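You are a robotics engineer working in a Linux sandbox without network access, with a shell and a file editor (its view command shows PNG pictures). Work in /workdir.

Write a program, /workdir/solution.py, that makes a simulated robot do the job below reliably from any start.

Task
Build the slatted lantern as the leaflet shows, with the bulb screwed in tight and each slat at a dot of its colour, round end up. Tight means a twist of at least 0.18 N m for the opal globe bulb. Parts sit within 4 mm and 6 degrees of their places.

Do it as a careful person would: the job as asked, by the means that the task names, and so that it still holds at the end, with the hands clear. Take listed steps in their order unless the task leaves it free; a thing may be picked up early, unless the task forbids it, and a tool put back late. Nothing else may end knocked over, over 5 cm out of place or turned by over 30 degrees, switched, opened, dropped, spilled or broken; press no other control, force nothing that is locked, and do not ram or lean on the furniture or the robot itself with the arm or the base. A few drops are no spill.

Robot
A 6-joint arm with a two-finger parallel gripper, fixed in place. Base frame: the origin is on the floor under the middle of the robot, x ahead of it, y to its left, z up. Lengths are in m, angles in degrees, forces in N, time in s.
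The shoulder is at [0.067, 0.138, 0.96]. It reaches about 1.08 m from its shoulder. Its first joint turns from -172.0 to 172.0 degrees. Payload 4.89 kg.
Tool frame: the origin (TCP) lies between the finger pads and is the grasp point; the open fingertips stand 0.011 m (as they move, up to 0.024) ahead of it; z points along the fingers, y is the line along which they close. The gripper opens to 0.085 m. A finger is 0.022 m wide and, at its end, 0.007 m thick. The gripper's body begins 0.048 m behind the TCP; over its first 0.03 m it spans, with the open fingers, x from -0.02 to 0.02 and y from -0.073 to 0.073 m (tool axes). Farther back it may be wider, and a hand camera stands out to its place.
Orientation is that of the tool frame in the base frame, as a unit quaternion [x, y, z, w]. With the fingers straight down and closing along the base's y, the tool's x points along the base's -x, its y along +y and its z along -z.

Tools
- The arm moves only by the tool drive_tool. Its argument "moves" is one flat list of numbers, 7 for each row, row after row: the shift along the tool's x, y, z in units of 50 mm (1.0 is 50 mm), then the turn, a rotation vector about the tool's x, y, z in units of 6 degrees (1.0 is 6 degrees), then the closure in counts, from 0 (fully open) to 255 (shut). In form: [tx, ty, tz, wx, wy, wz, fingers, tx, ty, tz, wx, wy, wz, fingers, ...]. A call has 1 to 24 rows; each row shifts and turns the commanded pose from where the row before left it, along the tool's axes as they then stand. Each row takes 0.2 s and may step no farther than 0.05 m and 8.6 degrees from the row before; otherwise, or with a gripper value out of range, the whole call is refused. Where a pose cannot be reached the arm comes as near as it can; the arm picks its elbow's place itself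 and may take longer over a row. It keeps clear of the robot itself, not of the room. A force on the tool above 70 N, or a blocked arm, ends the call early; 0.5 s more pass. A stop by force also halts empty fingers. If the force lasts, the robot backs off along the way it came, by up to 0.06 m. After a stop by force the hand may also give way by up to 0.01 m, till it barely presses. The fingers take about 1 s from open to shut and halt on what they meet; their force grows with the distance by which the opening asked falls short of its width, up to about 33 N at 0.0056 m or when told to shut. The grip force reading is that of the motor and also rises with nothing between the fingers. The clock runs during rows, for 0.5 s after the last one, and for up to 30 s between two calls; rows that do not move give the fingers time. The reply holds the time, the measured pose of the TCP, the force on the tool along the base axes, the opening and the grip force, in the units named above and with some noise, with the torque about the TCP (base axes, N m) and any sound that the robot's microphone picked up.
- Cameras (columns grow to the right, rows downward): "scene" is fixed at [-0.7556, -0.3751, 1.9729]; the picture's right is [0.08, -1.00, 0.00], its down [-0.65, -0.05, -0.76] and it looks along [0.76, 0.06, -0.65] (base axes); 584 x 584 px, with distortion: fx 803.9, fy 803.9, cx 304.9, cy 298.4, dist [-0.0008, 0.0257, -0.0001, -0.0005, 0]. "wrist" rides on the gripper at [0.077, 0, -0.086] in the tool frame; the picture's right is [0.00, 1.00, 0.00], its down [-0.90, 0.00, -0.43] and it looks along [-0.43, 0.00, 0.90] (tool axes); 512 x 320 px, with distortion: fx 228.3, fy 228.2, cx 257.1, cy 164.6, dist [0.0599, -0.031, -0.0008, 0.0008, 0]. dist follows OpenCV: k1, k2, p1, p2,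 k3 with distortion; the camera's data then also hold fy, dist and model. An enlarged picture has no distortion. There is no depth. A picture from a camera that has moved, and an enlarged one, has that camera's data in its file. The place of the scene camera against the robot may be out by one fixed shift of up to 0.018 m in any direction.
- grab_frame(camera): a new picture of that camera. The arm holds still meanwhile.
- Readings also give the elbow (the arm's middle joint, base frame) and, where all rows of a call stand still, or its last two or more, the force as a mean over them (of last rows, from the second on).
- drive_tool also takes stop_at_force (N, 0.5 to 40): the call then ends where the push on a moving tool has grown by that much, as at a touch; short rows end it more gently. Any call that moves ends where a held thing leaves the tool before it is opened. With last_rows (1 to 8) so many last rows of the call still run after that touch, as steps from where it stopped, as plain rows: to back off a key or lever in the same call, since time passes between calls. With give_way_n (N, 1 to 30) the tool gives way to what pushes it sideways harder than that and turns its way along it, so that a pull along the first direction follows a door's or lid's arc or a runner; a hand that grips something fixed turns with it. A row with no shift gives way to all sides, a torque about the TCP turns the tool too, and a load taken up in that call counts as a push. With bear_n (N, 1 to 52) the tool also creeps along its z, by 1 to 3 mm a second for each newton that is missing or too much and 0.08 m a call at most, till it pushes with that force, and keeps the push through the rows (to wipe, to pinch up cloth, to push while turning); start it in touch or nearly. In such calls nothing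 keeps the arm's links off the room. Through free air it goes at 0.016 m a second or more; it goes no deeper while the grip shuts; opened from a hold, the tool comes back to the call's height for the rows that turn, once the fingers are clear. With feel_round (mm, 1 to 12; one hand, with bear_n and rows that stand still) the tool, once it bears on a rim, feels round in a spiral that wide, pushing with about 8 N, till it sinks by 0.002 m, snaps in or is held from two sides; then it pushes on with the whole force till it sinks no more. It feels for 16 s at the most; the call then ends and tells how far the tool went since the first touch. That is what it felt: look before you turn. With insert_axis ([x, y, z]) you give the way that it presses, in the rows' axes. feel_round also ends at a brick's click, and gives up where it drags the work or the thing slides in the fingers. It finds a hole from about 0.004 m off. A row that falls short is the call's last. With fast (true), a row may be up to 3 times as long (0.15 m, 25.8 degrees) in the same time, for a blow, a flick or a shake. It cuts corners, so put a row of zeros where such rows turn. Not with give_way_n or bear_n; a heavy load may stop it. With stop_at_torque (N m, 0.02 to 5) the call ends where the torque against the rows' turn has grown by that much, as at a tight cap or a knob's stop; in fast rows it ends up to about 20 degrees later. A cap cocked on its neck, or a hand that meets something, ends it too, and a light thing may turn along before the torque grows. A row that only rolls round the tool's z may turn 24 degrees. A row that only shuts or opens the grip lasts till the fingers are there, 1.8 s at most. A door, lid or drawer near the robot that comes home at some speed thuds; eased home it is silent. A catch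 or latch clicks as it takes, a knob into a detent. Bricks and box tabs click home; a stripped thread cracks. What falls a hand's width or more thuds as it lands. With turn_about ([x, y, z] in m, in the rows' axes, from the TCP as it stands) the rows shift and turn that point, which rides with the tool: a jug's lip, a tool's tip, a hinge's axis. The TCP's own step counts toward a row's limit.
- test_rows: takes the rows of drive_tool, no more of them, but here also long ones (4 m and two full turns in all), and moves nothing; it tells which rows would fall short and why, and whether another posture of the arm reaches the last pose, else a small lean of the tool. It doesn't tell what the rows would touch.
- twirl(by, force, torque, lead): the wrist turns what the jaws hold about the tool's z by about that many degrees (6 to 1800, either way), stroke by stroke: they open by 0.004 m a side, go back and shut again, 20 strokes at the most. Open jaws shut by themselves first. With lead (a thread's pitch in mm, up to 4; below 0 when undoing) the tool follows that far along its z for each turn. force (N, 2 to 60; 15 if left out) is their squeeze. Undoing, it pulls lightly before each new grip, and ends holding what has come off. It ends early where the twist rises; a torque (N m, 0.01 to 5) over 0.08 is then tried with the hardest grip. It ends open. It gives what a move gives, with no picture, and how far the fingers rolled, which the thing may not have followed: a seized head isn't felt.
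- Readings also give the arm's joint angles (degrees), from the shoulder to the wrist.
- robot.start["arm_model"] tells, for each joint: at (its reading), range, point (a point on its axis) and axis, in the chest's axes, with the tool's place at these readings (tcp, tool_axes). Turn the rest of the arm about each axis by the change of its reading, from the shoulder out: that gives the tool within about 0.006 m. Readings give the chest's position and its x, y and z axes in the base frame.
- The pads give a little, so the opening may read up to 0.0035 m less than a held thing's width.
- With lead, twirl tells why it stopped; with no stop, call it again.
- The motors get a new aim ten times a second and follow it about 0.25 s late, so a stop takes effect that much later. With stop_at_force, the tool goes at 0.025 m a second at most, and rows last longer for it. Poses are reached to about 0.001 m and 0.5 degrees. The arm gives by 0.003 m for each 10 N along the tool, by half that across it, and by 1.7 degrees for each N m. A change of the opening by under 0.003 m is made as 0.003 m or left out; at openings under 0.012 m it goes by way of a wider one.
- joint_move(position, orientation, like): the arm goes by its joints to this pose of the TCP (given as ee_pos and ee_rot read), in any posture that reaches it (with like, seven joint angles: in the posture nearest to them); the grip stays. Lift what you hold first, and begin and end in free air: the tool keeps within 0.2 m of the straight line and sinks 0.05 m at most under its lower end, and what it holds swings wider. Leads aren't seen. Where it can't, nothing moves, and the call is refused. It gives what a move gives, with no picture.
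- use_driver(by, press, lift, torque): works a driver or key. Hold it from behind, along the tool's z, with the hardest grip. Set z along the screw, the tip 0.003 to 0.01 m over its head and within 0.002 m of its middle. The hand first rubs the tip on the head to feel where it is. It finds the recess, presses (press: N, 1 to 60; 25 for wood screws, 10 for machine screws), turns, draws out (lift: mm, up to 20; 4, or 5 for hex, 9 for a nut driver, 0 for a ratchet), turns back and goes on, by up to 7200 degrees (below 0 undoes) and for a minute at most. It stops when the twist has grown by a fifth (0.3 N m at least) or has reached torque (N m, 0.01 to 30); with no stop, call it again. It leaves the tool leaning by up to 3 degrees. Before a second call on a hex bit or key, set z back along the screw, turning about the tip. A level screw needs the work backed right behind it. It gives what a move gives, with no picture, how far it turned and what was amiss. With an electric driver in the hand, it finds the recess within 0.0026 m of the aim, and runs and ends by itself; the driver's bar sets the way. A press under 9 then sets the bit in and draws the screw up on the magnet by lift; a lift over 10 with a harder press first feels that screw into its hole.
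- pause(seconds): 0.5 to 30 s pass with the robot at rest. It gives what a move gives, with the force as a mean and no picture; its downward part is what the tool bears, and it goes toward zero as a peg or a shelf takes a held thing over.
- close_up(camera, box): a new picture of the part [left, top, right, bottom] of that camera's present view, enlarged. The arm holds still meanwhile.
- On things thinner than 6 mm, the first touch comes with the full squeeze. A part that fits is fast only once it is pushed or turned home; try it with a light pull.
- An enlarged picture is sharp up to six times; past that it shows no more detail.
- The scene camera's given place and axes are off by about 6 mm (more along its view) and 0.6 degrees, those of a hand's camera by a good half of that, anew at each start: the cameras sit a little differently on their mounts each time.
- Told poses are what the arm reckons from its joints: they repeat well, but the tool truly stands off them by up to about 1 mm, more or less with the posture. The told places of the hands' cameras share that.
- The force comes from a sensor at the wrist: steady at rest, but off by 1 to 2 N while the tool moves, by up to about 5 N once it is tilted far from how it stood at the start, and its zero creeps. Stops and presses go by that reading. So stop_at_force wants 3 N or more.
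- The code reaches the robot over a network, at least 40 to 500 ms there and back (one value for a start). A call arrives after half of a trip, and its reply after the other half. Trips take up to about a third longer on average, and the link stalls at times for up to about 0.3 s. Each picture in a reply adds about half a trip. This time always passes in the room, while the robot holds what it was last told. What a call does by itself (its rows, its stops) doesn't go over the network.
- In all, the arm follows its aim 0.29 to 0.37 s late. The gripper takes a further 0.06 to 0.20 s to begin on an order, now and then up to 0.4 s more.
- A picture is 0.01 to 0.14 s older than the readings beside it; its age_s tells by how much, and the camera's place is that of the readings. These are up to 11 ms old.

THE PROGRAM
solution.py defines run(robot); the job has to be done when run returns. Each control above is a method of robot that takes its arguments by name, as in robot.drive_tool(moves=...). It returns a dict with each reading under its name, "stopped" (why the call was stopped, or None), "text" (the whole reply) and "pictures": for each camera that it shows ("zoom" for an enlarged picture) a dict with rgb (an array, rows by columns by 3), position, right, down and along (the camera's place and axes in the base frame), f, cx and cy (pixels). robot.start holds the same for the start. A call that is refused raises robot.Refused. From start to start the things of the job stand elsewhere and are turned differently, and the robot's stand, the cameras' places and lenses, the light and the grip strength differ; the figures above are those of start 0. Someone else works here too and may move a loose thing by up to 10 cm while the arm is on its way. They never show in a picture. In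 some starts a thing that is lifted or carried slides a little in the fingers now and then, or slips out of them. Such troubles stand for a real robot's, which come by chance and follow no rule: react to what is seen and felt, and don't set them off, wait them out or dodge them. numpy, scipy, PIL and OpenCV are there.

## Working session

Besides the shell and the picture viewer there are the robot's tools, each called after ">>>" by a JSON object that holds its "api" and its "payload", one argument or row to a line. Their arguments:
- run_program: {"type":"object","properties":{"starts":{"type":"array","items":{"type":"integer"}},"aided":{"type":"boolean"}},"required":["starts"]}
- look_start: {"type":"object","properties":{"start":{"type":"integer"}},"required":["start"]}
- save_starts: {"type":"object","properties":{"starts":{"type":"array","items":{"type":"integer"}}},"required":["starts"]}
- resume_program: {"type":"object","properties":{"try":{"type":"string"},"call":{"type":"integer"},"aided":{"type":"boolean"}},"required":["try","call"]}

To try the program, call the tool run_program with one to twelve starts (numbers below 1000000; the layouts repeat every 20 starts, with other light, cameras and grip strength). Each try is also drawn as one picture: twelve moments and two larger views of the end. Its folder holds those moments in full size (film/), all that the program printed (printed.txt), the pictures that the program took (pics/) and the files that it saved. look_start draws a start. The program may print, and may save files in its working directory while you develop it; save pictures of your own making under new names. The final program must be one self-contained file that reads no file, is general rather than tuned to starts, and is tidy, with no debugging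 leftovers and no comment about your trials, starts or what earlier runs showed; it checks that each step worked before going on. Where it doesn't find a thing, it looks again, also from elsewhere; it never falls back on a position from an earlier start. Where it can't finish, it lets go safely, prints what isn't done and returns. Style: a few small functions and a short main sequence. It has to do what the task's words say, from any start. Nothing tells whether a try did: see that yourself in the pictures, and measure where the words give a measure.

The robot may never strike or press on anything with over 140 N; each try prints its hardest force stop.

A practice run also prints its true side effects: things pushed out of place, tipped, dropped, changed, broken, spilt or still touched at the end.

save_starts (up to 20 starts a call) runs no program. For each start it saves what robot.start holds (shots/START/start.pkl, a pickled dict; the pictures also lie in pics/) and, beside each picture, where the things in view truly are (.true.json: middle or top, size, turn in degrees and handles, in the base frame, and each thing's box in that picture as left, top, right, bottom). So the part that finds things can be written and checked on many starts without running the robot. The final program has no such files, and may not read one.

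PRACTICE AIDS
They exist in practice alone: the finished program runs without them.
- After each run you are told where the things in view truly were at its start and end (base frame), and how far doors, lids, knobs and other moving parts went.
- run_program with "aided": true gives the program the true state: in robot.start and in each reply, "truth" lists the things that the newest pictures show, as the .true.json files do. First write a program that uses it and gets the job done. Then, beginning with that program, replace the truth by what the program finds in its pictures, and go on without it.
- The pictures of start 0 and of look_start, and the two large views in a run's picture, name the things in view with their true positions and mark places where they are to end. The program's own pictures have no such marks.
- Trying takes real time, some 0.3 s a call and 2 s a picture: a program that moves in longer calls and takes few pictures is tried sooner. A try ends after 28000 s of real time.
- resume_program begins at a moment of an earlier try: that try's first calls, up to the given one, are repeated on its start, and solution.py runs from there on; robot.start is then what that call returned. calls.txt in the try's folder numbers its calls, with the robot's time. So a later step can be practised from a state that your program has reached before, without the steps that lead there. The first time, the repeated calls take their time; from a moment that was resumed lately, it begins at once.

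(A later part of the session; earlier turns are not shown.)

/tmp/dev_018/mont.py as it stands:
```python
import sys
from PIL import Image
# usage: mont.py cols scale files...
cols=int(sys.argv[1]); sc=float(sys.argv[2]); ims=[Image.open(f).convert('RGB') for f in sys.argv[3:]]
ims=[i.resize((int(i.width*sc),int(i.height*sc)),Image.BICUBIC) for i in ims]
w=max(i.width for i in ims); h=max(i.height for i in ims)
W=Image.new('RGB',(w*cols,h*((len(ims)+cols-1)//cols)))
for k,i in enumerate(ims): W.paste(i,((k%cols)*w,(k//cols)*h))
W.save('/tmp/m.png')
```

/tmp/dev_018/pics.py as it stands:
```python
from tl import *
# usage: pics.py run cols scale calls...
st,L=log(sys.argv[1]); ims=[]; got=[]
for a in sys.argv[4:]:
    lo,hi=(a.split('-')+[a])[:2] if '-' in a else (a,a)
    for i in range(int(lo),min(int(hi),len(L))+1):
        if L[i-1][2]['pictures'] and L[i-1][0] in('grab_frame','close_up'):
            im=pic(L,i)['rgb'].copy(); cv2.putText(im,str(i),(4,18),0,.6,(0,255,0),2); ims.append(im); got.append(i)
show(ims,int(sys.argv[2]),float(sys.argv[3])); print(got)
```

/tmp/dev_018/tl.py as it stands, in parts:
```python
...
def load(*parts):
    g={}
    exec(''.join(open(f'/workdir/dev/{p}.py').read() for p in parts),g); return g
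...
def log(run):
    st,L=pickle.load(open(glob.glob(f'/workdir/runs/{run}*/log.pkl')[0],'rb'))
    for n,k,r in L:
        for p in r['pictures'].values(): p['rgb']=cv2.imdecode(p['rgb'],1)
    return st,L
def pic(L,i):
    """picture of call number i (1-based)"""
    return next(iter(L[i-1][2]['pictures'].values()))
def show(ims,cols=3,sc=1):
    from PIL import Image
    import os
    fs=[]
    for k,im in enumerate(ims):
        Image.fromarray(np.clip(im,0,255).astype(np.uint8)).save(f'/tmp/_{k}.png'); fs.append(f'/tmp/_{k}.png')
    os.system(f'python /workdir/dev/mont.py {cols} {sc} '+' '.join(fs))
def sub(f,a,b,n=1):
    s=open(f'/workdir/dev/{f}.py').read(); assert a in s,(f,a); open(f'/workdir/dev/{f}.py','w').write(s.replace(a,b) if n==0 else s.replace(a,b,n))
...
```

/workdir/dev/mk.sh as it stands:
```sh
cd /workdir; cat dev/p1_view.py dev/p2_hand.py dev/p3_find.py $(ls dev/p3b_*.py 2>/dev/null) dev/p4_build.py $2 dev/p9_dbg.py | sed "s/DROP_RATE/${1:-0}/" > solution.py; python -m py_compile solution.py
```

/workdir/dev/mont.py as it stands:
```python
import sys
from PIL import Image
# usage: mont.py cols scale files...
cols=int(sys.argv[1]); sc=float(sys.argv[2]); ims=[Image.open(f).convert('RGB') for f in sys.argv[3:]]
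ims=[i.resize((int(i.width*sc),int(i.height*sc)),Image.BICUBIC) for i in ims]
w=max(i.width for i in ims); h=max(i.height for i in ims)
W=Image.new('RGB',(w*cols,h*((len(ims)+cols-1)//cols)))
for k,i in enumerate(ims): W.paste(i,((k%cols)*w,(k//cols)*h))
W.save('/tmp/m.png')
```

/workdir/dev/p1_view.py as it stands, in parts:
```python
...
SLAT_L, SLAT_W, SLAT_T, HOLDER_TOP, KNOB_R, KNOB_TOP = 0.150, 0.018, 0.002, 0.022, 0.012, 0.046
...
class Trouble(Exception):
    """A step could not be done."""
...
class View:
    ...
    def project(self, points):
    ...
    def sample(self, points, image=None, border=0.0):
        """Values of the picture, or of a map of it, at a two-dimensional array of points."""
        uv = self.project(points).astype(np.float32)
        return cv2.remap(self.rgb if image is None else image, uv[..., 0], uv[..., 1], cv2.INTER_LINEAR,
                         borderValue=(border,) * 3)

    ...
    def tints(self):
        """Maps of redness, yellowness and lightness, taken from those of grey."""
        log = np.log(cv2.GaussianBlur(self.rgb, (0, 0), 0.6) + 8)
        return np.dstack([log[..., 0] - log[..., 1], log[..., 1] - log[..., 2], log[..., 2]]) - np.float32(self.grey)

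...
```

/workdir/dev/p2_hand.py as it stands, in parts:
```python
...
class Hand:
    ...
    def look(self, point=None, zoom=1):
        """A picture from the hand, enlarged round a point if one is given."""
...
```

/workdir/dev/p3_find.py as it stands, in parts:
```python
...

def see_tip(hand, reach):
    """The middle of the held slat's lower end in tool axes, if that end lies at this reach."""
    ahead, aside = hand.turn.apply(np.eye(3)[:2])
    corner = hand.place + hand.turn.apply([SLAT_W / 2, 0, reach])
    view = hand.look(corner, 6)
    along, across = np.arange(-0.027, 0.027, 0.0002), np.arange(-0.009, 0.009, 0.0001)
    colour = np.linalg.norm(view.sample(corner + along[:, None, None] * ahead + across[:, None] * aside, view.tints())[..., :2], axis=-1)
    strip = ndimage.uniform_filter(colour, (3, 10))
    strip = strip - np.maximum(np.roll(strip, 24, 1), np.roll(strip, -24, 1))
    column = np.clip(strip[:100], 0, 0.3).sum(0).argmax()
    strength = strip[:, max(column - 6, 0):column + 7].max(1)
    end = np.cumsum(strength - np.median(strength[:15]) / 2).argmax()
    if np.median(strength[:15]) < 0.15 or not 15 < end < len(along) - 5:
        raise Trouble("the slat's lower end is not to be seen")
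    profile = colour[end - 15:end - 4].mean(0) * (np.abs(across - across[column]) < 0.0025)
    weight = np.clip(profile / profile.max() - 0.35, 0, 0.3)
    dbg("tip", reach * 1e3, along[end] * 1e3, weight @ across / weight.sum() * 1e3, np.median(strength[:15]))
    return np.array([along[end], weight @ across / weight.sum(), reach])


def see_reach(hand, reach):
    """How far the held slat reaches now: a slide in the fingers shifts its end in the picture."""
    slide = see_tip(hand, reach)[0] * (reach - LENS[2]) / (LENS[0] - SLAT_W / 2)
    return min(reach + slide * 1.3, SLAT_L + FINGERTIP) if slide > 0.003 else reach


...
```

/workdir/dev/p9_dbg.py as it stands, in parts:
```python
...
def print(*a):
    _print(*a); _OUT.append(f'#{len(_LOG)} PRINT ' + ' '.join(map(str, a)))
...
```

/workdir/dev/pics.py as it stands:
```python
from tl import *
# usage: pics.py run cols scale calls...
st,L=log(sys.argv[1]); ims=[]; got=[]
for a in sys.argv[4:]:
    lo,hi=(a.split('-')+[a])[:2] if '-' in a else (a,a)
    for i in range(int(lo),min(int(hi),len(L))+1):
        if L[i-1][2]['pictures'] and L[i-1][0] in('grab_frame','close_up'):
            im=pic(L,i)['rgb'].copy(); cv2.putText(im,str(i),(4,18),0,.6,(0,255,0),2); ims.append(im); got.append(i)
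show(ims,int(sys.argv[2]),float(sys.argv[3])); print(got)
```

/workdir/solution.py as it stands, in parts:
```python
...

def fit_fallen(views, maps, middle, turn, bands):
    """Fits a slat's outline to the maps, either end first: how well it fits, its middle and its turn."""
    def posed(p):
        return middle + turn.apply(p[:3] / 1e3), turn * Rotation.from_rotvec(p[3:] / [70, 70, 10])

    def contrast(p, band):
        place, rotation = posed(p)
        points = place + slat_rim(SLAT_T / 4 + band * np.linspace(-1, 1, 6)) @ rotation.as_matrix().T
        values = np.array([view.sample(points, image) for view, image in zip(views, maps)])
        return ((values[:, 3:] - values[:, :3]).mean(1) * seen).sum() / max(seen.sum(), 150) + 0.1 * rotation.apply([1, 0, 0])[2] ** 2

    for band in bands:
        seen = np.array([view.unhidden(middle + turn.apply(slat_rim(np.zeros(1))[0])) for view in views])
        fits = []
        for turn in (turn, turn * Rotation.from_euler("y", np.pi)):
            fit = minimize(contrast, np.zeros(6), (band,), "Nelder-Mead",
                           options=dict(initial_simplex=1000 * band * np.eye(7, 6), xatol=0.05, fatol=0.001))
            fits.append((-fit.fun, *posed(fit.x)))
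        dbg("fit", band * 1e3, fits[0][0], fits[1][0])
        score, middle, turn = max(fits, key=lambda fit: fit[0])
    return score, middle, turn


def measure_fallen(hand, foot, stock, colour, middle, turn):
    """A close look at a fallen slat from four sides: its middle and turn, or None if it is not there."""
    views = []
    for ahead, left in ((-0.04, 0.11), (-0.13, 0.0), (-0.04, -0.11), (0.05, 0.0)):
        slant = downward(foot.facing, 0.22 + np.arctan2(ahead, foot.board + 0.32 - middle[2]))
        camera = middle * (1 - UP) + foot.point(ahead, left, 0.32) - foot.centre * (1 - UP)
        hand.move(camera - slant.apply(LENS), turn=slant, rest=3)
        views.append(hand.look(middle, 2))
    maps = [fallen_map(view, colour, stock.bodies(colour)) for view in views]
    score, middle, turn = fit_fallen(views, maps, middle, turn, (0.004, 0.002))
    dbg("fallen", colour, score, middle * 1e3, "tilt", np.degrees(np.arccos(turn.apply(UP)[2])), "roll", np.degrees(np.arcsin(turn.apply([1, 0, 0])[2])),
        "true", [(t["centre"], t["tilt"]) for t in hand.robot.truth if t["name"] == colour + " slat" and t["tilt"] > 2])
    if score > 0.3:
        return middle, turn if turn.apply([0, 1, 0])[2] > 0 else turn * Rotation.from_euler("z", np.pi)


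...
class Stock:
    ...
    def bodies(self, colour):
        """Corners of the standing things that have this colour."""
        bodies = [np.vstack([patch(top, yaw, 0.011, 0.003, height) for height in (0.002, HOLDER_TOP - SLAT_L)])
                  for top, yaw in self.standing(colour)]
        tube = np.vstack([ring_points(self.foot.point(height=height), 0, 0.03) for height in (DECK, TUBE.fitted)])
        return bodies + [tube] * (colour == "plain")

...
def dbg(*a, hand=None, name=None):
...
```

View /tmp/m.png

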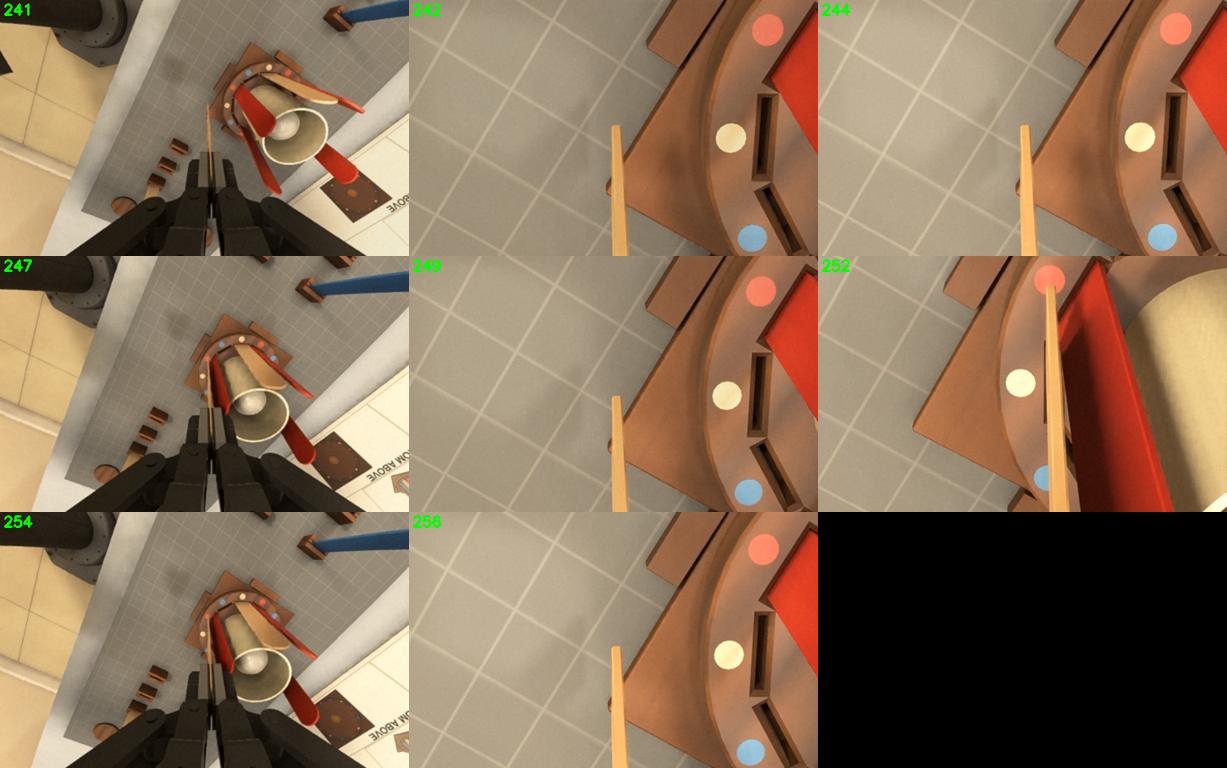

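```bash
cd /workdir; for s in 0 3; do echo == $s; grep -v -E ' (aim|tip|fit|round|streak|ranked|standing|stock|slat|gripped|held|test_rows|carry)( |$)' runs/021_start$s/dbg.txt | awk '{n=substr($1,2)+0; if(n>='$([ $s = 0 ] && echo 400 || echo 100)')print}' | grep -v 'inserted 1[2-5]' | grep -v -E 'SLOT [0-9]+ [a-z]+ $' | cut -c1-170 | head -70; done
```

```text
== 0
#428 STOP stopped in row 5: the force on the tool changed by
#435 STOP stopped in row 9: the force on the tool changed by
#444 STOP stopped in row 6: the force on the tool changed by
#453 STOP stopped in row 6: the force on the tool changed by
#456 STOP stopped in row 2: the force on the tool changed by
#491 STOP stopped in row 3: the force on the tool changed by
#545 SLOT 5 plain RESCUE
#565 fallen plain 0.58 [414.85 -232.01 761.84] tilt 88.77 roll -9.22 true [([0.397, -0.262, 0.76], 90), ([0.415, -0.23, 0.761], 89)]
#566 edge grip [0.00 22.50 -10.00] tilt 9.31 rest -0.35
#571 STOP stopped in row 9: the force on the tool changed by
#571 at grip [0.13 0.15 -1.97] [0.30 -1.10 1.50]
#608 PRINT trying again: the slot's dot is not to be seen
#610 STOP stopped in row 4: the force on the tool changed by
#614 SLOT 5 plain RESCUE
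#634 fallen plain 0.30 [396.82 -255.80 759.66] tilt 89.05 roll 10.61 true [([0.395, -0.254, 0.76], 90), ([0.416, -0.224, 0.761], 89)]
#642 fallen plain 0.29 [418.88 -226.10 759.99] tilt 90.77 roll 11.26 true [([0.395, -0.254, 0.76], 90), ([0.416, -0.224, 0.761], 89)]
#650 fallen plain 0.11 [348.64 -227.52 775.84] tilt 88.97 roll 0.95 true [([0.395, -0.254, 0.76], 90), ([0.416, -0.224, 0.761], 89)]
#658 fallen plain 0.07 [624.73 70.04 747.99] tilt 111.99 roll -6.25 true [([0.395, -0.254, 0.76], 90), ([0.416, -0.224, 0.761], 89)]
#707 SLOT 5 plain RESCUE
#727 fallen plain 0.34 [395.07 -253.93 759.12] tilt 92.74 roll 1.66 true [([0.395, -0.254, 0.76], 90), ([0.416, -0.224, 0.761], 89)]
#728 edge grip [0.00 22.50 -25.00] tilt 3.21 rest -0.17
#733 STOP stopped in row 9: the force on the tool changed by
#733 at grip [0.59 0.76 -1.37] [0.20 -0.10 1.00]
#778 SLOT 5 plain RESCUE
#798 fallen plain 0.39 [395.35 -256.34 762.55] tilt 86.48 roll 11.18 true [([0.395, -0.255, 0.76], 90), ([0.415, -0.224, 0.761], 89)]
#799 edge grip [0.00 22.50 60.00] tilt 11.74 rest -0.17
#804 at grip [-0.24 -0.35 2.77] [1.40 -0.40 1.20]
#822 PRINT not done: 3 of the slats are not in their slots
#822 end | w 85.3 p [247.60 -517.00 1057.00] TRUE lantern lid inhand [-119.03 18.03 274.71] tilt 0 yaw -135.0
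== 3
#232 SLOT 2 plain RESCUE
#252 fallen plain 0.78 [625.13 -175.32 760.87] tilt 90.07 roll -8.94 true [([0.626, -0.174, 0.76], 90)]
#253 edge grip [-0.00 22.50 -55.00] tilt 8.94 rest -1.40
#258 STOP stopped in row 10: the force on the tool changed b
#258 at grip [-0.15 -0.22 -2.23] [0.00 -0.10 0.30]
#276 SLOT 2 plain RESCUE
#296 fallen plain 0.82 [622.25 -173.07 761.43] tilt 90.45 roll -6.98 true [([0.623, -0.172, 0.76], 90)]
#297 edge grip [-0.00 22.50 -45.00] tilt 6.99 rest -1.40
#302 STOP stopped in row 9: the force on the tool changed by
#302 at grip [0.43 1.09 -1.12] [0.10 0.00 0.10]
#320 SLOT 2 plain RESCUE
#340 fallen plain 0.78 [618.01 -169.81 760.98] tilt 90.24 roll -5.73 true [([0.619, -0.169, 0.76], 90)]
#341 edge grip [0.00 22.50 -30.00] tilt 5.73 rest -1.40
#346 STOP stopped in row 10: the force on the tool changed b
#346 at grip [-0.92 1.00 -1.32] [-0.40 -0.20 0.50]
#391 SLOT 5 plain RESCUE
#411 fallen plain 0.81 [611.88 -165.60 760.79] tilt 90.25 roll -4.77 true [([0.612, -0.165, 0.76], 90)]
#412 edge grip [0.00 22.50 -40.00] tilt 4.78 rest -1.40
#417 STOP stopped in row 10: the force on the tool changed b
#417 at grip [-0.84 0.18 -1.03] [0.30 0.10 0.20]
#481 STOP stopped in row 6: the force on the tool changed by
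#490 STOP stopped in row 5: the force on the tool changed by
#499 STOP stopped in row 5: the force on the tool changed by
#506 STOP stopped in row 5: the force on the tool changed by
#509 STOP stopped in row 2: the force on the tool changed by
#550 SLOT 5 plain RESCUE
#570 fallen plain 0.56 [599.56 -169.81 762.14] tilt 89.88 roll 1.45 true [([0.543, -0.293, 0.777], 103), ([0.534, -0.215, 0.763], 94), ([0.606, -0.161, 0.76], 90)]
#571 edge grip [0.00 22.50 35.00] tilt 1.45 rest -0.17
#576 STOP stopped in row 12: the force on the tool changed b
#576 at grip [0.26 -0.92 1.38] [0.00 -0.30 0.20]
#622 SLOT 3 blue RESCUE
#642 fallen blue 0.71 [605.68 -322.58 824.74] tilt 30.59 roll -1.56 true [([0.607, -0.322, 0.824], 31)]
#643 edge grip [0.00 15.16 -1.25] tilt 29.48 rest -0.17
#648 at grip [0.28 0.40 3.24] [-0.10 -0.60 -0.40]
#657 STOP stopped in row 21: the force on the tool changed b
#669 fallen blue 0.83 [507.87 -490.60 794.04] tilt 64.61 roll 2.49 true [([0.509, -0.49, 0.792], 64)]
#675 at grip [-0.31 -0.64 0.08] [-0.60 -1.10 0.40]
#699 SLOT 3 blue RESCUE
#719 fallen blue 0.83 [559.02 -498.63 761.70] tilt 90.19 roll -0.01 true [([0.56, -0.498, 0.76], 90)]
#720 edge grip [0.00 22.50 20.00] tilt 0.19 rest -0.17
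#721 PRINT trying again: the hand did not arrive (out of reach)
#738 SLOT 3 blue RESCUE
#758 fallen blue 0.85 [558.97 -498.58 761.99] tilt 90.39 roll 0.16 true [([0.56, -0.498, 0.76], 90)]
#759 edge grip [0.00 22.50 20.00] tilt 0.42 rest -0.17
#760 PRINT trying again: the hand did not arrive (out of reach)
#795 STOP stopped in row 6: the force on the tool changed by
#804 STOP stopped in row 6: the force on the tool changed by
#813 STOP stopped in row 6: the force on the tool changed by
#820 STOP stopped in row 5: the force on the tool changed by
#823 STOP stopped in row 2: the force on the tool changed by
#867 PRINT not done: 6 of the slats are not in their slots
```

```bash
cd /workdir; awk '{n=substr($1,2)+0; if(n>=642&&n<=690)print}' runs/021_start3/dbg.txt | cut -c1-200; /tmp/py -c "
import sys; sys.path.insert(0,'dev')
from tl import *
st,L=log('021_start3')
for i in (256,257,258,259,260,261,301,302,303,304):
    n,k,r=L[i-1]; print(i,n,r['ee_pos'],r['gripper_width'],r['grip_force'],r['contact_force'],r['stopped'])
"
```

```text
#642 fit 4.00 0.82 0.81
#642 fit 2.00 0.71 0.67
#642 fallen blue 0.71 [605.68 -322.58 824.74] tilt 30.59 roll -1.56 true [([0.607, -0.322, 0.824], 31)]
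#642 ranked 2 [-17.42 -20.32]
#642 ranked 288 [21.37 21.37 23.52 10.55 19.01]
#642 ranked 8 [4.97 4.96 4.97 4.97 4.97]
#643 test_rows {'stopped': None, 'text': 'every row is in reach', 'every row is in reach': '', 'truth': [{'name': 'diffuser tube', 'centre': [0.66, -0.265, 0.835], 'size': [0.056, 0.056, 0.1], 'yaw': 
#643 edge grip [0.00 15.16 -1.25] tilt 29.48 rest -0.17
#648 at grip [0.28 0.40 3.24] [-0.10 -0.60 -0.40]
#649 taken | w 18.1 p [596.30 -330.60 828.40] TRUE blue slat inhand [-9.71 0.61 10.53] tilt 31 yaw -43.0
#652 carry
#657 STOP stopped in row 21: the force on the tool changed b
#657 laid [-0.54 1.19 1.06] [-0.10 -0.40 0.60] | w 18.1 p [514.60 -484.00 805.70] TRUE blue slat inhand [-8.74 0.34 11.31] tilt 63 yaw 137.0
#669 fit 4.00 0.95 0.88
#669 fit 2.00 0.83 0.71
#669 fallen blue 0.83 [507.87 -490.60 794.04] tilt 64.61 roll 2.49 true [([0.509, -0.49, 0.792], 64)]
#669 ranked 2 [8.89 -1.11]
#670 test_rows {'stopped': None, 'text': 'every row is in reach', 'every row is in reach': '', 'truth': [{'name': 'diffuser tube', 'centre': [0.66, -0.265, 0.835], 'size': [0.056, 0.056, 0.1], 'yaw': 
#675 at grip [-0.31 -0.64 0.08] [-0.60 -1.10 0.40]
#676 taken | w 2.1 p [458.50 -541.50 827.10] TRUE blue slat inhand [0.58 0.36 79.78] tilt 65 yaw 136.0
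#681 tip 153.24 -18.80 -0.87 0.65
#681 carry
#682 STOP TEST drop row 4: the held thing left the tool
#682 PRINT trying again: the hand did not arrive (TEST drop row 4: the held thing left the tool)
#682 LOST | w 0.0 p [517.60 -407.80 1011.90] TRUE red slat inhand [-3.81 160.04 171.77] tilt 0 yaw -44.0
#687 standing [1.00 1.00 1.00 0.00 1.00 0.05 0.00 1.00 0.00 0.00 1.00 0.00]
256 drive_tool [0.6685, -0.1405, 0.8227] 0.026 0.1 [-0.4, -0.4, 0.2] None
257 drive_tool [0.6645, -0.1367, 0.7913] 0.026 0.1 [-0.6, -0.2, -0.1] None
258 drive_tool [0.6637, -0.1362, 0.7854] 0.026 0.1 [0.0, -0.1, 0.3] stopped in row 10: the force on the tool changed by as much as was asked; the commanded pose now lies on the row's line, as far along as the tool got
259 drive_tool [0.6636, -0.1362, 0.7854] 0.0 27.1 [-0.1, -0.3, -0.2] NoneTraceback (most recent call last):
  File "<string>", line 6, in <module>
    n,k,r=L[i-1]; print(i,n,r['ee_pos'],r['gripper_width'],r['grip_force'],r['contact_force'],r['stopped'])
                            ~^^^^^^^^^^
KeyError: 'ee_pos'
```

```bash
cd /workdir; /tmp/py -c "
import sys; sys.path.insert(0,'dev')
from tl import *
st,L=log('021_start3')
m=st['arm_model']
print(type(m), list(m) if isinstance(m,dict) else '')
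print(json.dumps(m)[:1800])
for i in (720,721):
    n,k,r=L[i-1]; print(i,n,r.get('ee_pos'),r.get('joint angles'),r['text'][:700])
n,k,r=L[718]; print(n,r.get('ee_pos'))
n,k,r=L[717]; print(n,r.get('ee_pos'),r.get('joint angles'))
"; cat /tmp/py; ls shots | head -30 | tr '\n' ' '
```

```text
<class 'dict'> ['at', 'range', 'point', 'axis', 'slides', 'tcp', 'tool_axes']
{"at": [-81.2, 10.75, 0.0, 84.97, 95.74, 90.0, -81.19], "range": [[-170.0, 170.0], [-95.0, 112.0], [0.0, 0.0], [2.0, 164.0], [-66.0, 273.0], [-170.0, 170.0], [-175.0, 175.0]], "point": [[0.06, 0.0, 0.0], [0.1964, 0.0211, 0.0], [0.1964, 0.0211, 0.0], [0.079, -0.0773, 0.4175], [0.1387, -0.4627, 0.3785], [0.2642, -0.4433, 0.3785], [0.2795, -0.5421, 0.2785]], "axis": [[0.0, 0.0, 1.0], [0.9882, 0.153, 0.0], [0.0, 0.0, 0.0], [0.9882, 0.153, 0.0], [-0.9882, -0.153, 0.0], [-0.153, 0.9882, -0.0003], [0.0001, -0.0003, -1.0]], "slides": [false, false, false, false, false, false, false], "tcp": [0.2795, -0.5422, 0.1364], "tool_axes": [[-1.0, 0.0002, -0.0001], [0.0002, 1.0, -0.0003], [0.0001, -0.0003, -1.0]]}
720 test_rows None None every row is in reach
721 drive_tool [0.6134, -0.5618, 0.9787] [-54.3, 69.3, 0.0, 1.3, 50.8, 93.1, -8.6] time_s: 1135.6
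ee_pos: [0.6134, -0.5618, 0.9787]
ee_rot: [0.378, 0.909, 0.068, -0.161]
contact_force: [0.4, -0.7, -0.7]
moment: [0.09, 0.14, -0.05]
gripper_width: 0.0265
grip_force: 0.0
joint angles: [-54.3, 69.3, 0.0, 1.3, 50.8, 93.1, -8.6]
elbow: [0.2979, -0.3191, 1.11]
out of reach, approached as far as the arm can: row 1 (row 1: joint 3 at its end (1 is at the shoulder); short by 0.02 m and 0.0 degrees)
joints allow a turn about the tool's z of: [180.0, -160.0]
chest position: [-0.0, -0.0002, 0.9599]
chest axes: [[1.0, 0.0, 0.0], [0.0, 1.0, 0.0], [0.0, 0.0, 1.0]]
close_up None
drive_tool [0.6149, -0.5637, 0.9697] [-54.2, 69.0, 0.0, 3.3, 52.4, 93.1, -8.6]
#!/bin/bash
PYTHONPATH=$PYTHONPATH:/workdir/dev exec python "$@"
0 1 10 11 12 13 14 15 16 17 18 19 2 3 4 5 6 7 8 9 
```

```bash
cd /workdir; /tmp/py dev/pics.py 021_start0 4 0.62 627-634 245-252 2>&1; /tmp/py - <<'E'
import sys; sys.path.insert(0,'dev')
from tl import *
st,L=log('021_start0'); s3,L3=log('021_start3')
show([pic(L,i)['rgb'] for i in (628,630,632,634)]+[pic(L3,i)['rgb'] for i in (663,665,667,669)],4,0.62)
E
```

```text
[628, 630, 632, 634, 247, 249, 252]
```

View /tmp/m.png

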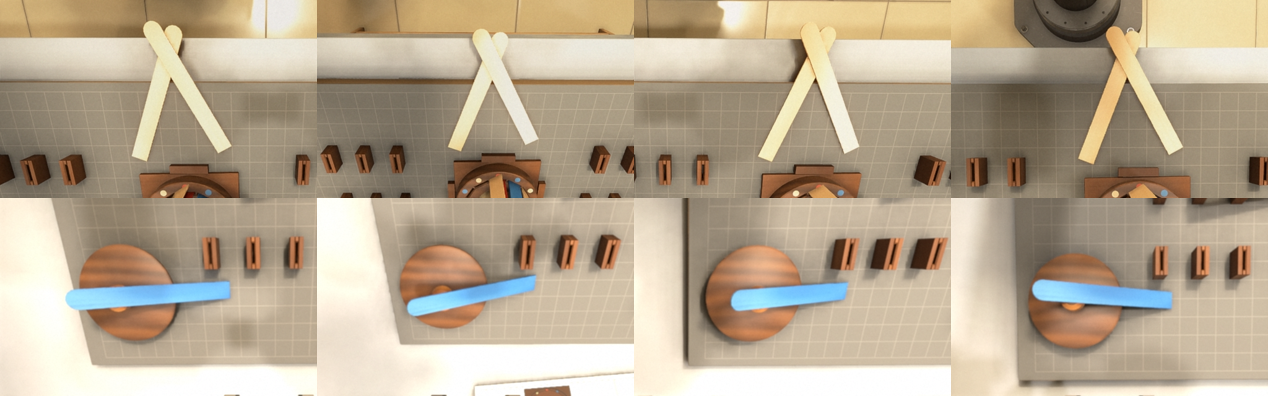

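```bash
cd /workdir; cat > /tmp/tips.py <<'E'
from tl import *
import os
g=load('p1_view','p2_hand','p3_find')
R=g['Rotation']; data=[]
for d in sorted(glob.glob('runs/02[01]_*')+glob.glob('runs/01[6-9]_*')):
    run=os.path.basename(d)
    try:
        st,Lg=pickle.load(open(d+'/log.pkl','rb')); txt=open(d+'/dbg.txt').read()
        n=[float(x) for x in re.findall(r'-?\d+\.\d+',[l for l in txt.split('\n') if ' foot [' in l][0])]
    except Exception as e: print(run,e); continue
    mount=np.r_[np.array(n[5:8])/1e3,np.radians(n[8:11])]
    def P(i):
        p=dict(next(iter(Lg[i-1][2]['pictures'].values()))); p['rgb']=cv2.imdecode(p['rgb'],1); return p
    i=[k for k,(m,a,r) in enumerate(Lg) if m=='grab_frame' and a['camera']=='wrist'][0]+1
    grey=np.median(g['View'](P(i)).tints()[:200],(0,1))
    for l in txt.split('\n'):
        w=l.split()
        if len(w)>4 and w[1]=='tip':
            j=int(w[0][1:]); r=[x[2] for x in Lg[:j] if x[0] in('drive_tool','twirl')][-1]
            data.append(dict(run=run,j=j,pic=dict(next(iter(Lg[j-1][2]['pictures'].values()))),mount=mount,grey=grey,pos=r['ee_pos'],rot=r['ee_rot'],old=[float(x) for x in w[2:]]))
pickle.dump(data,open('/tmp/tips.pkl','wb')); print(len(data)); print(data[0]['old'],data[-1]['old'])
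E
/tmp/py /tmp/tips.py
```

```text
359
[-0.6, -0.0, 0.89] [140.0, -12.8, -1.16, 0.56]
```

```bash
cd /workdir; /tmp/py - <<'E'
from tl import *
s=open('dev/p3_find.py').read()
a=s.index('def see_tip'); b=s.index('def see_reach')
s=s[:a]+'''def see_tip(hand, reach):
    """The middle of the held slat's lower end in tool axes, if that end lies at this reach."""
    ahead, aside = hand.turn.apply(np.eye(3)[:2])
    corner = hand.place + hand.turn.apply([SLAT_W / 2, 0, reach])
    view = hand.look(corner, 6)
    along, across = np.arange(-0.027, 0.027, 0.0002), np.arange(-0.009, 0.009, 0.0001)
    tints = view.sample(corner + along[:, None, None] * ahead + across[:, None] * aside, view.tints()) * [1, 1, 0.5]
    root = ndimage.uniform_filter1d(tints[:25].mean(0), 8, axis=0)
    ridge = np.min([np.linalg.norm(root - np.roll(root, side, 0), axis=1) for side in (-24, 24)] + [np.hypot(*root.T[:2])], 0)
    column = ndimage.gaussian_filter1d(ridge, 4).argmax()
    alike = ndimage.uniform_filter(np.exp(-((tints - root[column]) ** 2).sum(-1) / 0.15 ** 2), (3, 6))
    end = np.cumsum(alike[:, max(column - 10, 0):column + 11].max(1) - 0.5).argmax()
    if ridge[column] < 0.12 or not 20 < end < len(along) - 5:
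        raise Trouble("the slat's lower end is not to be seen")
    weight = np.clip(alike[end - 15:end - 4].mean(0) - 0.2, 0, 0.3) * (np.abs(across - across[column]) < 0.0025)
    dbg("tip", reach * 1e3, along[end] * 1e3, weight @ across / weight.sum() * 1e3, ridge[column])
    return np.array([along[end], weight @ across / weight.sum(), reach])


'''+s[b:]
open('dev/p3_find.py','w').write(s)
E
cat > /tmp/tips2.py <<'E'
from tl import *
g=load('p1_view','p2_hand','p3_find'); out=[]
g['dbg']=lambda *a,**k: out.append(a[1:])
R=g['Rotation']; D=pickle.load(open('/tmp/tips.pkl','rb')); res=[]
class H: pass
for d in D:
    h=H(); h.place=np.array(d['pos']); h.turn=R.from_quat(d['rot']); p=dict(d['pic']); p['rgb']=cv2.imdecode(p['rgb'],1)
    h.look=lambda *a: g['View'](p,d['mount'],d['grey'])
    old=d['old'] if len(d['old'])==4 else [140.0]+d['old']
    try: g['see_tip'](h,old[0]/1e3); new=out[-1]
    except g['Trouble']: new=(old[0],99,99,0)
    res.append((*old,*new))
    if abs(new[1]-old[1])>0.7 or abs(new[2]-old[2])>0.25 or abs(new[1])>3: print(d['run'],d['j'],np.array(old),np.array(new))
res=np.array(res); ok=abs(res[:,5]-res[:,1])<.7
print(ok.sum(),(res[ok,5]-res[ok,1]).mean(),(res[ok,5]-res[ok,1]).std(),(res[ok,6]-res[ok,2]).mean(),(res[ok,6]-res[ok,2]).std(),res[:,7].min())
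E
/tmp/py /tmp/tips2.py | cut -c1-120 | awk 'NR<=45 || /^[0-9]+ -?0\./'; /tmp/py /tmp/tips2.py | wc -l
```

```text
016_start0 103 [140.    -0.6   -0.     0.89] [140.  99.  99.   0.]
016_start0 124 [140.    -0.4   -0.04   0.91] [140.  99.  99.   0.]
016_start0 147 [140.    -0.6   -0.69   0.89] [140.  99.  99.   0.]
016_start0 172 [140.     0.4    1.42   0.84] [140.  99.  99.   0.]
016_start0 195 [140.    -0.6   -1.28   0.26] [140.     4.8   -0.22   0.12]
016_start0 219 [140.     0.4    0.05   0.3 ] [140.  99.  99.   0.]
016_start0 242 [140.    -0.6   -1.07   0.38] [140.     4.8   -0.23   0.18]
016_start0 265 [140.     0.2   -0.08   0.22] [140.  99.  99.   0.]
016_start0 288 [140.    -1.6   -0.22   0.54] [140.  99.  99.   0.]
016_start0 311 [140.    -0.8   -1.3    0.57] [140.  99.  99.   0.]
016_start0 334 [140.    -1.    -0.45   0.52] [140.  99.  99.   0.]
016_start0 357 [140.    -0.8   -1.02   0.58] [140.  99.  99.   0.]
016_start2 103 [140.    -1.4   -0.24   0.99] [140.  99.  99.   0.]
016_start2 124 [140.     4.4   -0.47   1.14] [140.  99.  99.   0.]
016_start2 149 [140.    -1.8    0.07   1.05] [140.  99.  99.   0.]
016_start2 174 [140.    -0.2   -1.77   1.  ] [140.  99.  99.   0.]
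016_start2 199 [140.    -1.     0.11   0.35] [140.  99.  99.   0.]
016_start2 224 [140.    -0.2   -0.76   0.27] [140.  99.  99.   0.]
016_start2 247 [140.     0.4    1.23   0.43] [140.  99.  99.   0.]
016_start2 270 [140.    -0.    -0.63   0.27] [140.  99.  99.   0.]
016_start2 293 [140.     0.2   -0.42   0.59] [140.  99.  99.   0.]
016_start2 314 [140.    -1.4    0.1    0.61] [140.  99.  99.   0.]
016_start2 337 [140.    -0.2   -0.36   0.57] [140.  99.  99.   0.]
016_start2 360 [140.    -2.    -0.06   0.63] [140.  99.  99.   0.]
016_start5 105 [140.     3.8    2.68   1.11] [140.  99.  99.   0.]
016_start5 115 [140.     6.8    4.56   0.92] [140.  99.  99.   0.]
016_start5 138 [140.    -1.2    0.49   1.  ] [140.  99.  99.   0.]
016_start5 161 [140.    -0.2   -0.67   1.06] [140.  99.  99.   0.]
016_start5 184 [140.     0.2    0.49   1.  ] [140.  99.  99.   0.]
016_start5 207 [140.    -0.    -1.63   0.32] [140.  99.  99.   0.]
016_start5 232 [140.    -0.2   -0.55   0.24] [140.  99.  99.   0.]
016_start5 253 [140.    -0.2   -1.78   0.42] [140.     5.4   -0.74   0.13]
016_start5 276 [140.    -0.2   -0.82   0.23] [140.  99.  99.   0.]
016_start5 299 [140.    -0.8   -1.21   0.58] [140.  99.  99.   0.]
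016_start5 322 [140.    -0.2   -1.67   0.59] [140.  99.  99.   0.]
016_start5 345 [140.    -0.2   -0.17   0.57] [140.  99.  99.   0.]
016_start5 366 [140.     0.6   -0.46   0.64] [140.  99.  99.   0.]
016_start6 103 [140.    -0.8    0.26   0.97] [140.  99.  99.   0.]
016_start6 126 [140.    -0.2   -0.22   1.13] [140.  99.  99.   0.]
016_start6 149 [140.    -0.8    1.33   0.95] [140.  99.  99.   0.]
016_start6 172 [140.    0.2  -1.3   1. ] [140.  99.  99.   0.]
016_start6 197 [140.    -1.6   -0.32   0.32] [140.  99.  99.   0.]
016_start6 218 [140.    -1.    -0.84   0.22] [140.  99.  99.   0.]
016_start6 241 [140.    -1.6   -0.04   0.43] [140.  99.  99.   0.]
016_start6 266 [140.     1.     0.15   0.23] [140.  99.  99.   0.]
168 -0.24047619047634733 0.17397252630601345 0.05379737057278911 0.07413660039390656 0.0
198
```

```bash
cd /workdir; /tmp/py /tmp/tips2.py | grep -v '^01[6-9]' | cut -c1-100 | head -50;  /tmp/py /tmp/tips2.py | grep -c '^01[6-9]'; /tmp/py - <<'E'
from tl import *
D=pickle.load(open('/tmp/tips.pkl','rb'))
import collections; print(collections.Counter(d['run'][:3] for d in D))
g=load('p1_view'); R=g['Rotation']
for d in (D[0],D[-1]):
    p=dict(d['pic']); p['rgb']=cv2.imdecode(p['rgb'],1); v=g['View'](p,d['mount'],d['grey']); t=R.from_quat(d['rot'])
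    print(d['run'],d['mount'],v.project(np.array([d['pos']+t.apply([0.009+a,0,.14]) for a in(-.027,0,.027)])),p['f'])
E
```

```text
020_start0 105 [140.    -1.     0.36   1.02] [140.    -5.     0.56   1.09]
020_start0 107 [140.    -0.8    0.42   1.04] [140.   -4.6   0.6   1.1]
020_start0 455 [140.    -1.4    0.09   0.61] [140.    -2.2    0.16   0.63]
020_start0 457 [140.    -1.4    0.1    0.61] [140.    -2.2    0.17   0.63]
020_start15 107 [140.    -1.4    0.38   1.06] [140.    -3.4    0.35   1.07]
020_start2 105 [140.    -1.     1.06   1.05] [140.    -3.6    1.14   1.09]
020_start2 107 [140.    -1.2    1.17   1.05] [140.    -2.6    1.26   1.1 ]
021_start0 106 [140.    -1.8    0.51   1.02] [140.    -5.2    0.65   1.1 ]
021_start0 108 [140.    -1.8    0.52   0.99] [140.    -5.8    0.68   1.09]
021_start0 209 [140.   -15.     0.78   0.29] [140.    -0.8    0.31   0.3 ]
021_start0 238 [140.   -14.2    1.     0.39] [140.   -0.4   0.7   0.4]
021_start0 242 [140.   -18.2    2.12   0.38] [140.     0.2    1.42   0.4 ]
021_start0 244 [140.   -18.2    2.22   0.38] [140.    -0.     1.54   0.39]
021_start0 249 [151.31 -19.     1.93   0.37] [151.31  -3.4    1.4    0.39]
021_start0 256 [147.01 -19.8    1.93   0.37] [147.01  -2.2    1.3    0.38]
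021_start0 263 [146.91 -19.8    1.95   0.37] [146.91  -2.     1.28   0.39]
021_start0 420 [140.   -15.2    1.2    0.28] [140.    -1.2    0.91   0.29]
021_start0 424 [140.   -18.4    1.53   0.29] [140.     1.4    1.03   0.3 ]
021_start0 426 [140.   -18.4    1.55   0.29] [140.     1.4    1.09   0.3 ]
021_start0 431 [152.81 -20.2    1.76   0.28] [152.81  -4.4    1.17   0.29]
021_start0 438 [146.91 -20.     1.45   0.29] [146.91  -0.4    0.35   0.3 ]
021_start0 447 [147.01 -19.8    1.64   0.29] [147.01  -0.2    0.66   0.3 ]
021_start0 482 [140.   -14.8    1.22   0.31] [140.    -1.2    1.     0.32]
021_start0 486 [140.   -18.8    1.58   0.36] [140.    -0.4    0.86   0.37]
021_start0 488 [140.   -18.8    1.59   0.35] [140.    -0.4    0.88   0.37]
021_start0 494 [160.41 -20.2    1.87   0.35] [160.41  -6.4    1.29   0.36]
021_start0 528 [140.   -14.6    1.13   0.64] [140.    -1.4    0.6    0.66]
021_start0 599 [140.   -13.6    1.32   0.56] [140.    -0.4    0.84   0.58]
021_start0 685 [140.   -15.6    1.21   0.54] [140.    -3.     0.71   0.56]
021_start0 761 [140.   -15.8    1.24   0.62] [140.    -2.8    0.69   0.64]
021_start2 102 [140.    -1.2    0.29   1.05] [140.    -1.     0.82   1.09]
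021_start2 106 [140.    -1.2    1.16   1.04] [140.    -2.4    1.22   1.09]
021_start2 108 [140.    -1.2    1.16   1.05] [140.    -4.6    1.22   1.09]
021_start2 127 [140.   -12.2    1.15   1.18] [140.    -1.6    1.37   1.2 ]
021_start2 155 [140.    -0.6    0.77   1.2 ] [140.    -2.2    1.14   1.21]
021_start2 294 [140.    -0.6    0.78   1.05] [140.    -0.2    1.24   1.08]
021_start2 356 [140.   -15.4    1.47   1.07] [140.    -2.4    1.63   1.09]
021_start2 384 [140.   -15.4    1.23   0.31] [140.    -2.2    1.33   0.31]
021_start2 388 [140.    -3.2    1.67   0.32] [140.    -3.4    1.81   0.32]
021_start2 390 [140.    -3.2    1.65   0.3 ] [140.    -3.4    1.84   0.31]
021_start2 448 [140.   -15.     1.35   0.42] [140.    -1.4    1.53   0.43]
021_start2 549 [140.   -14.6    1.12   0.36] [140.    -0.6    1.36   0.36]
021_start2 553 [140.   -18.     1.49   0.39] [140.    -1.4    1.52   0.4 ]
021_start2 555 [140.   -18.     1.38   0.38] [140.    -1.4    1.41   0.39]
021_start2 562 [137.93 -17.6    0.94   0.39] [137.93  -0.8    1.     0.4 ]
021_start2 571 [137.83 -17.4    1.11   0.38] [137.83  -0.8    1.18   0.39]
021_start2 578 [137.93 -17.8    1.01   0.39] [137.93  -1.     1.07   0.4 ]
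021_start2 733 [140.   -15.8    1.64   0.28] [140.    -2.2    1.95   0.29]
021_start2 761 [140.   -13.2    0.7    0.65] [140.     0.4    0.73   0.65]
021_start2 860 [140.  -14.    1.1   0.5] [140.    -0.6    1.16   0.56]
108
Counter({'021': 122, '020': 80, '018': 55, '017': 53, '016': 49})
016_start0 [-0.    0.    0.    0.01 -0.    0.  ] [[257.89 331.77]
 [258.86 183.71]
 [259.93  20.35]] 1372.3
021_start3 [-0. -0. -0.  0. -0.  0.] [[260.64 303.86]
 [260.84 158.7 ]
 [261.06  -1.54]] 1372.3
```

```bash
cd /workdir; /tmp/py - <<'E'
from tl import *
sub('p3_find',"/ 0.15 ** 2), (3, 6))","/ (0.08 + ridge[column] / 4) ** 2), (3, 6))")
D=pickle.load(open('/tmp/tips.pkl','rb')); pickle.dump([d for d in D if d['run'][:2]=='02'],open('/tmp/tips.pkl','wb'))
E
/tmp/py /tmp/tips2.py | awk -F'[][]' '{split($2,a," "); split($4,b," "); if (a[2]>-10 || b[2]<-3 || b[2]>2) print}' | cut -c1-100
```

```text
021_start0 249 [151.31 -19.     1.93   0.37] [151.31  -3.4    1.41   0.39]
021_start0 431 [152.81 -20.2    1.76   0.28] [152.81  -4.4    1.17   0.29]
021_start0 494 [160.41 -20.2    1.87   0.35] [160.41  -6.2    1.3    0.36]
021_start2 102 [140.    -1.2    0.29   1.05] [140.    -0.6    0.8    1.09]
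021_start2 155 [140.    -0.6    0.77   1.2 ] [140.    -0.4    1.08   1.21]
021_start2 294 [140.    -0.6    0.78   1.05] [140.    -0.     1.2    1.08]
021_start2 388 [140.    -3.2    1.67   0.32] [140.    -3.2    1.81   0.32]
021_start2 390 [140.    -3.2    1.65   0.3 ] [140.    -3.2    1.83   0.31]
021_start2 975 [153.6   -4.6    0.91   0.37] [153.6    0.4    0.99   0.37]
021_start2 1149 [153.09  -4.8    1.22   0.4 ] [153.09  -0.6    1.31   0.4 ]
021_start3 102 [140.    -1.6   -0.85   1.  ] [140.    -1.4   -0.57   1.01]
021_start3 133 [140.    -2.8    0.28   1.12] [140.    -3.     0.35   1.17]
021_start3 135 [140.    -2.8    0.28   1.13] [140.    -3.     0.34   1.18]
021_start3 816 [146.29 -17.8   -0.43   0.6 ] [146.29  -3.2   -0.35   0.61]
133 -0.0932330827069246 0.1636957974216329 0.0564130266581389 0.07754673522001505 0.2350693436979746
```

```bash
cd /workdir; ls runs/021_start0 | head; cat > dev/replay.py <<'E'
from tl import *
import os
def replay(run,patch=None,src=None):
    """runs the solution of a run on its logged replies"""
    d=glob.glob(f'/workdir/runs/{run}*')[0]; st,L=log(run); g={}
    exec(open(src or f'/workdir/dev/sol/{run[:3]}.py').read(),g)
    class Rb:
        start=st; Refused=KeyError; truth=[]; i=0
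        def __getattr__(s,n):
            def call(**k):
                m,a,r=L[s.i]; s.i+=1; assert m==n,(s.i,m,n); s.truth=r.get('truth') or s.truth; return r
            return call
    rb=Rb()
    def dbg(*a,hand=None,name=None):
        if hand is not None and 'truth' in st: rb.grab_frame()
    g['dbg']=dbg; g['print']=lambda *a:None
    if patch: patch(g,rb)
    g['_run'](rb); return g
E
mkdir -p dev/sol; cp solution.py dev/sol/021.py
cat > /tmp/col.py <<'E'
from replay import *
run=sys.argv[1]; out=[]
def patch(g,rb):
    ff=g['fit_fallen']; mf=g['measure_fallen']; cur={}
    def measure(hand,foot,stock,colour,m,t): cur.update(colour=colour,bodies=stock.bodies(colour),board=foot.board); return mf(hand,foot,stock,colour,m,t)
    def fit(views,maps,m,t,bands):
        r=ff(views,maps,m,t,bands)
        if len(views)==4: out.append(dict(cur,run=run,i=rb.i,views=[(v.picture,np.r_[v.told.inv().apply(v.place-v.picture['position']),(v.told.inv()*g['Rotation'].from_matrix(v.axes)).as_rotvec()],v.grey) for v in views],m=m,t=t.as_quat(),old=(r[0],r[1],r[2].as_quat()),truth=[x for x in rb.truth if x['name']==cur['colour']+' slat' and x['tilt']>2]))
        return r
    g['fit_fallen']=fit; g['measure_fallen']=measure
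replay(run,patch); pickle.dump(out,open(f'/tmp/fall_{run}.pkl','wb')); print(run,len(out))
E
nproc; time (for s in 0 2 3; do /tmp/py /tmp/col.py 021_start$s 2>&1 | tail -3 & done; wait)
```

```text
calls.txt
dbg.txt
film
film.png
log.pkl
pics
printed.txt
solution.py
2
021_start0 10
021_start3 9
<string>:587: UserWarning: Optimal rotation is not uniquely or poorly defined for the given sets of vectors.
021_start2 25
real	4m2.473s
user	5m50.520s
sys	0m23.411s
```

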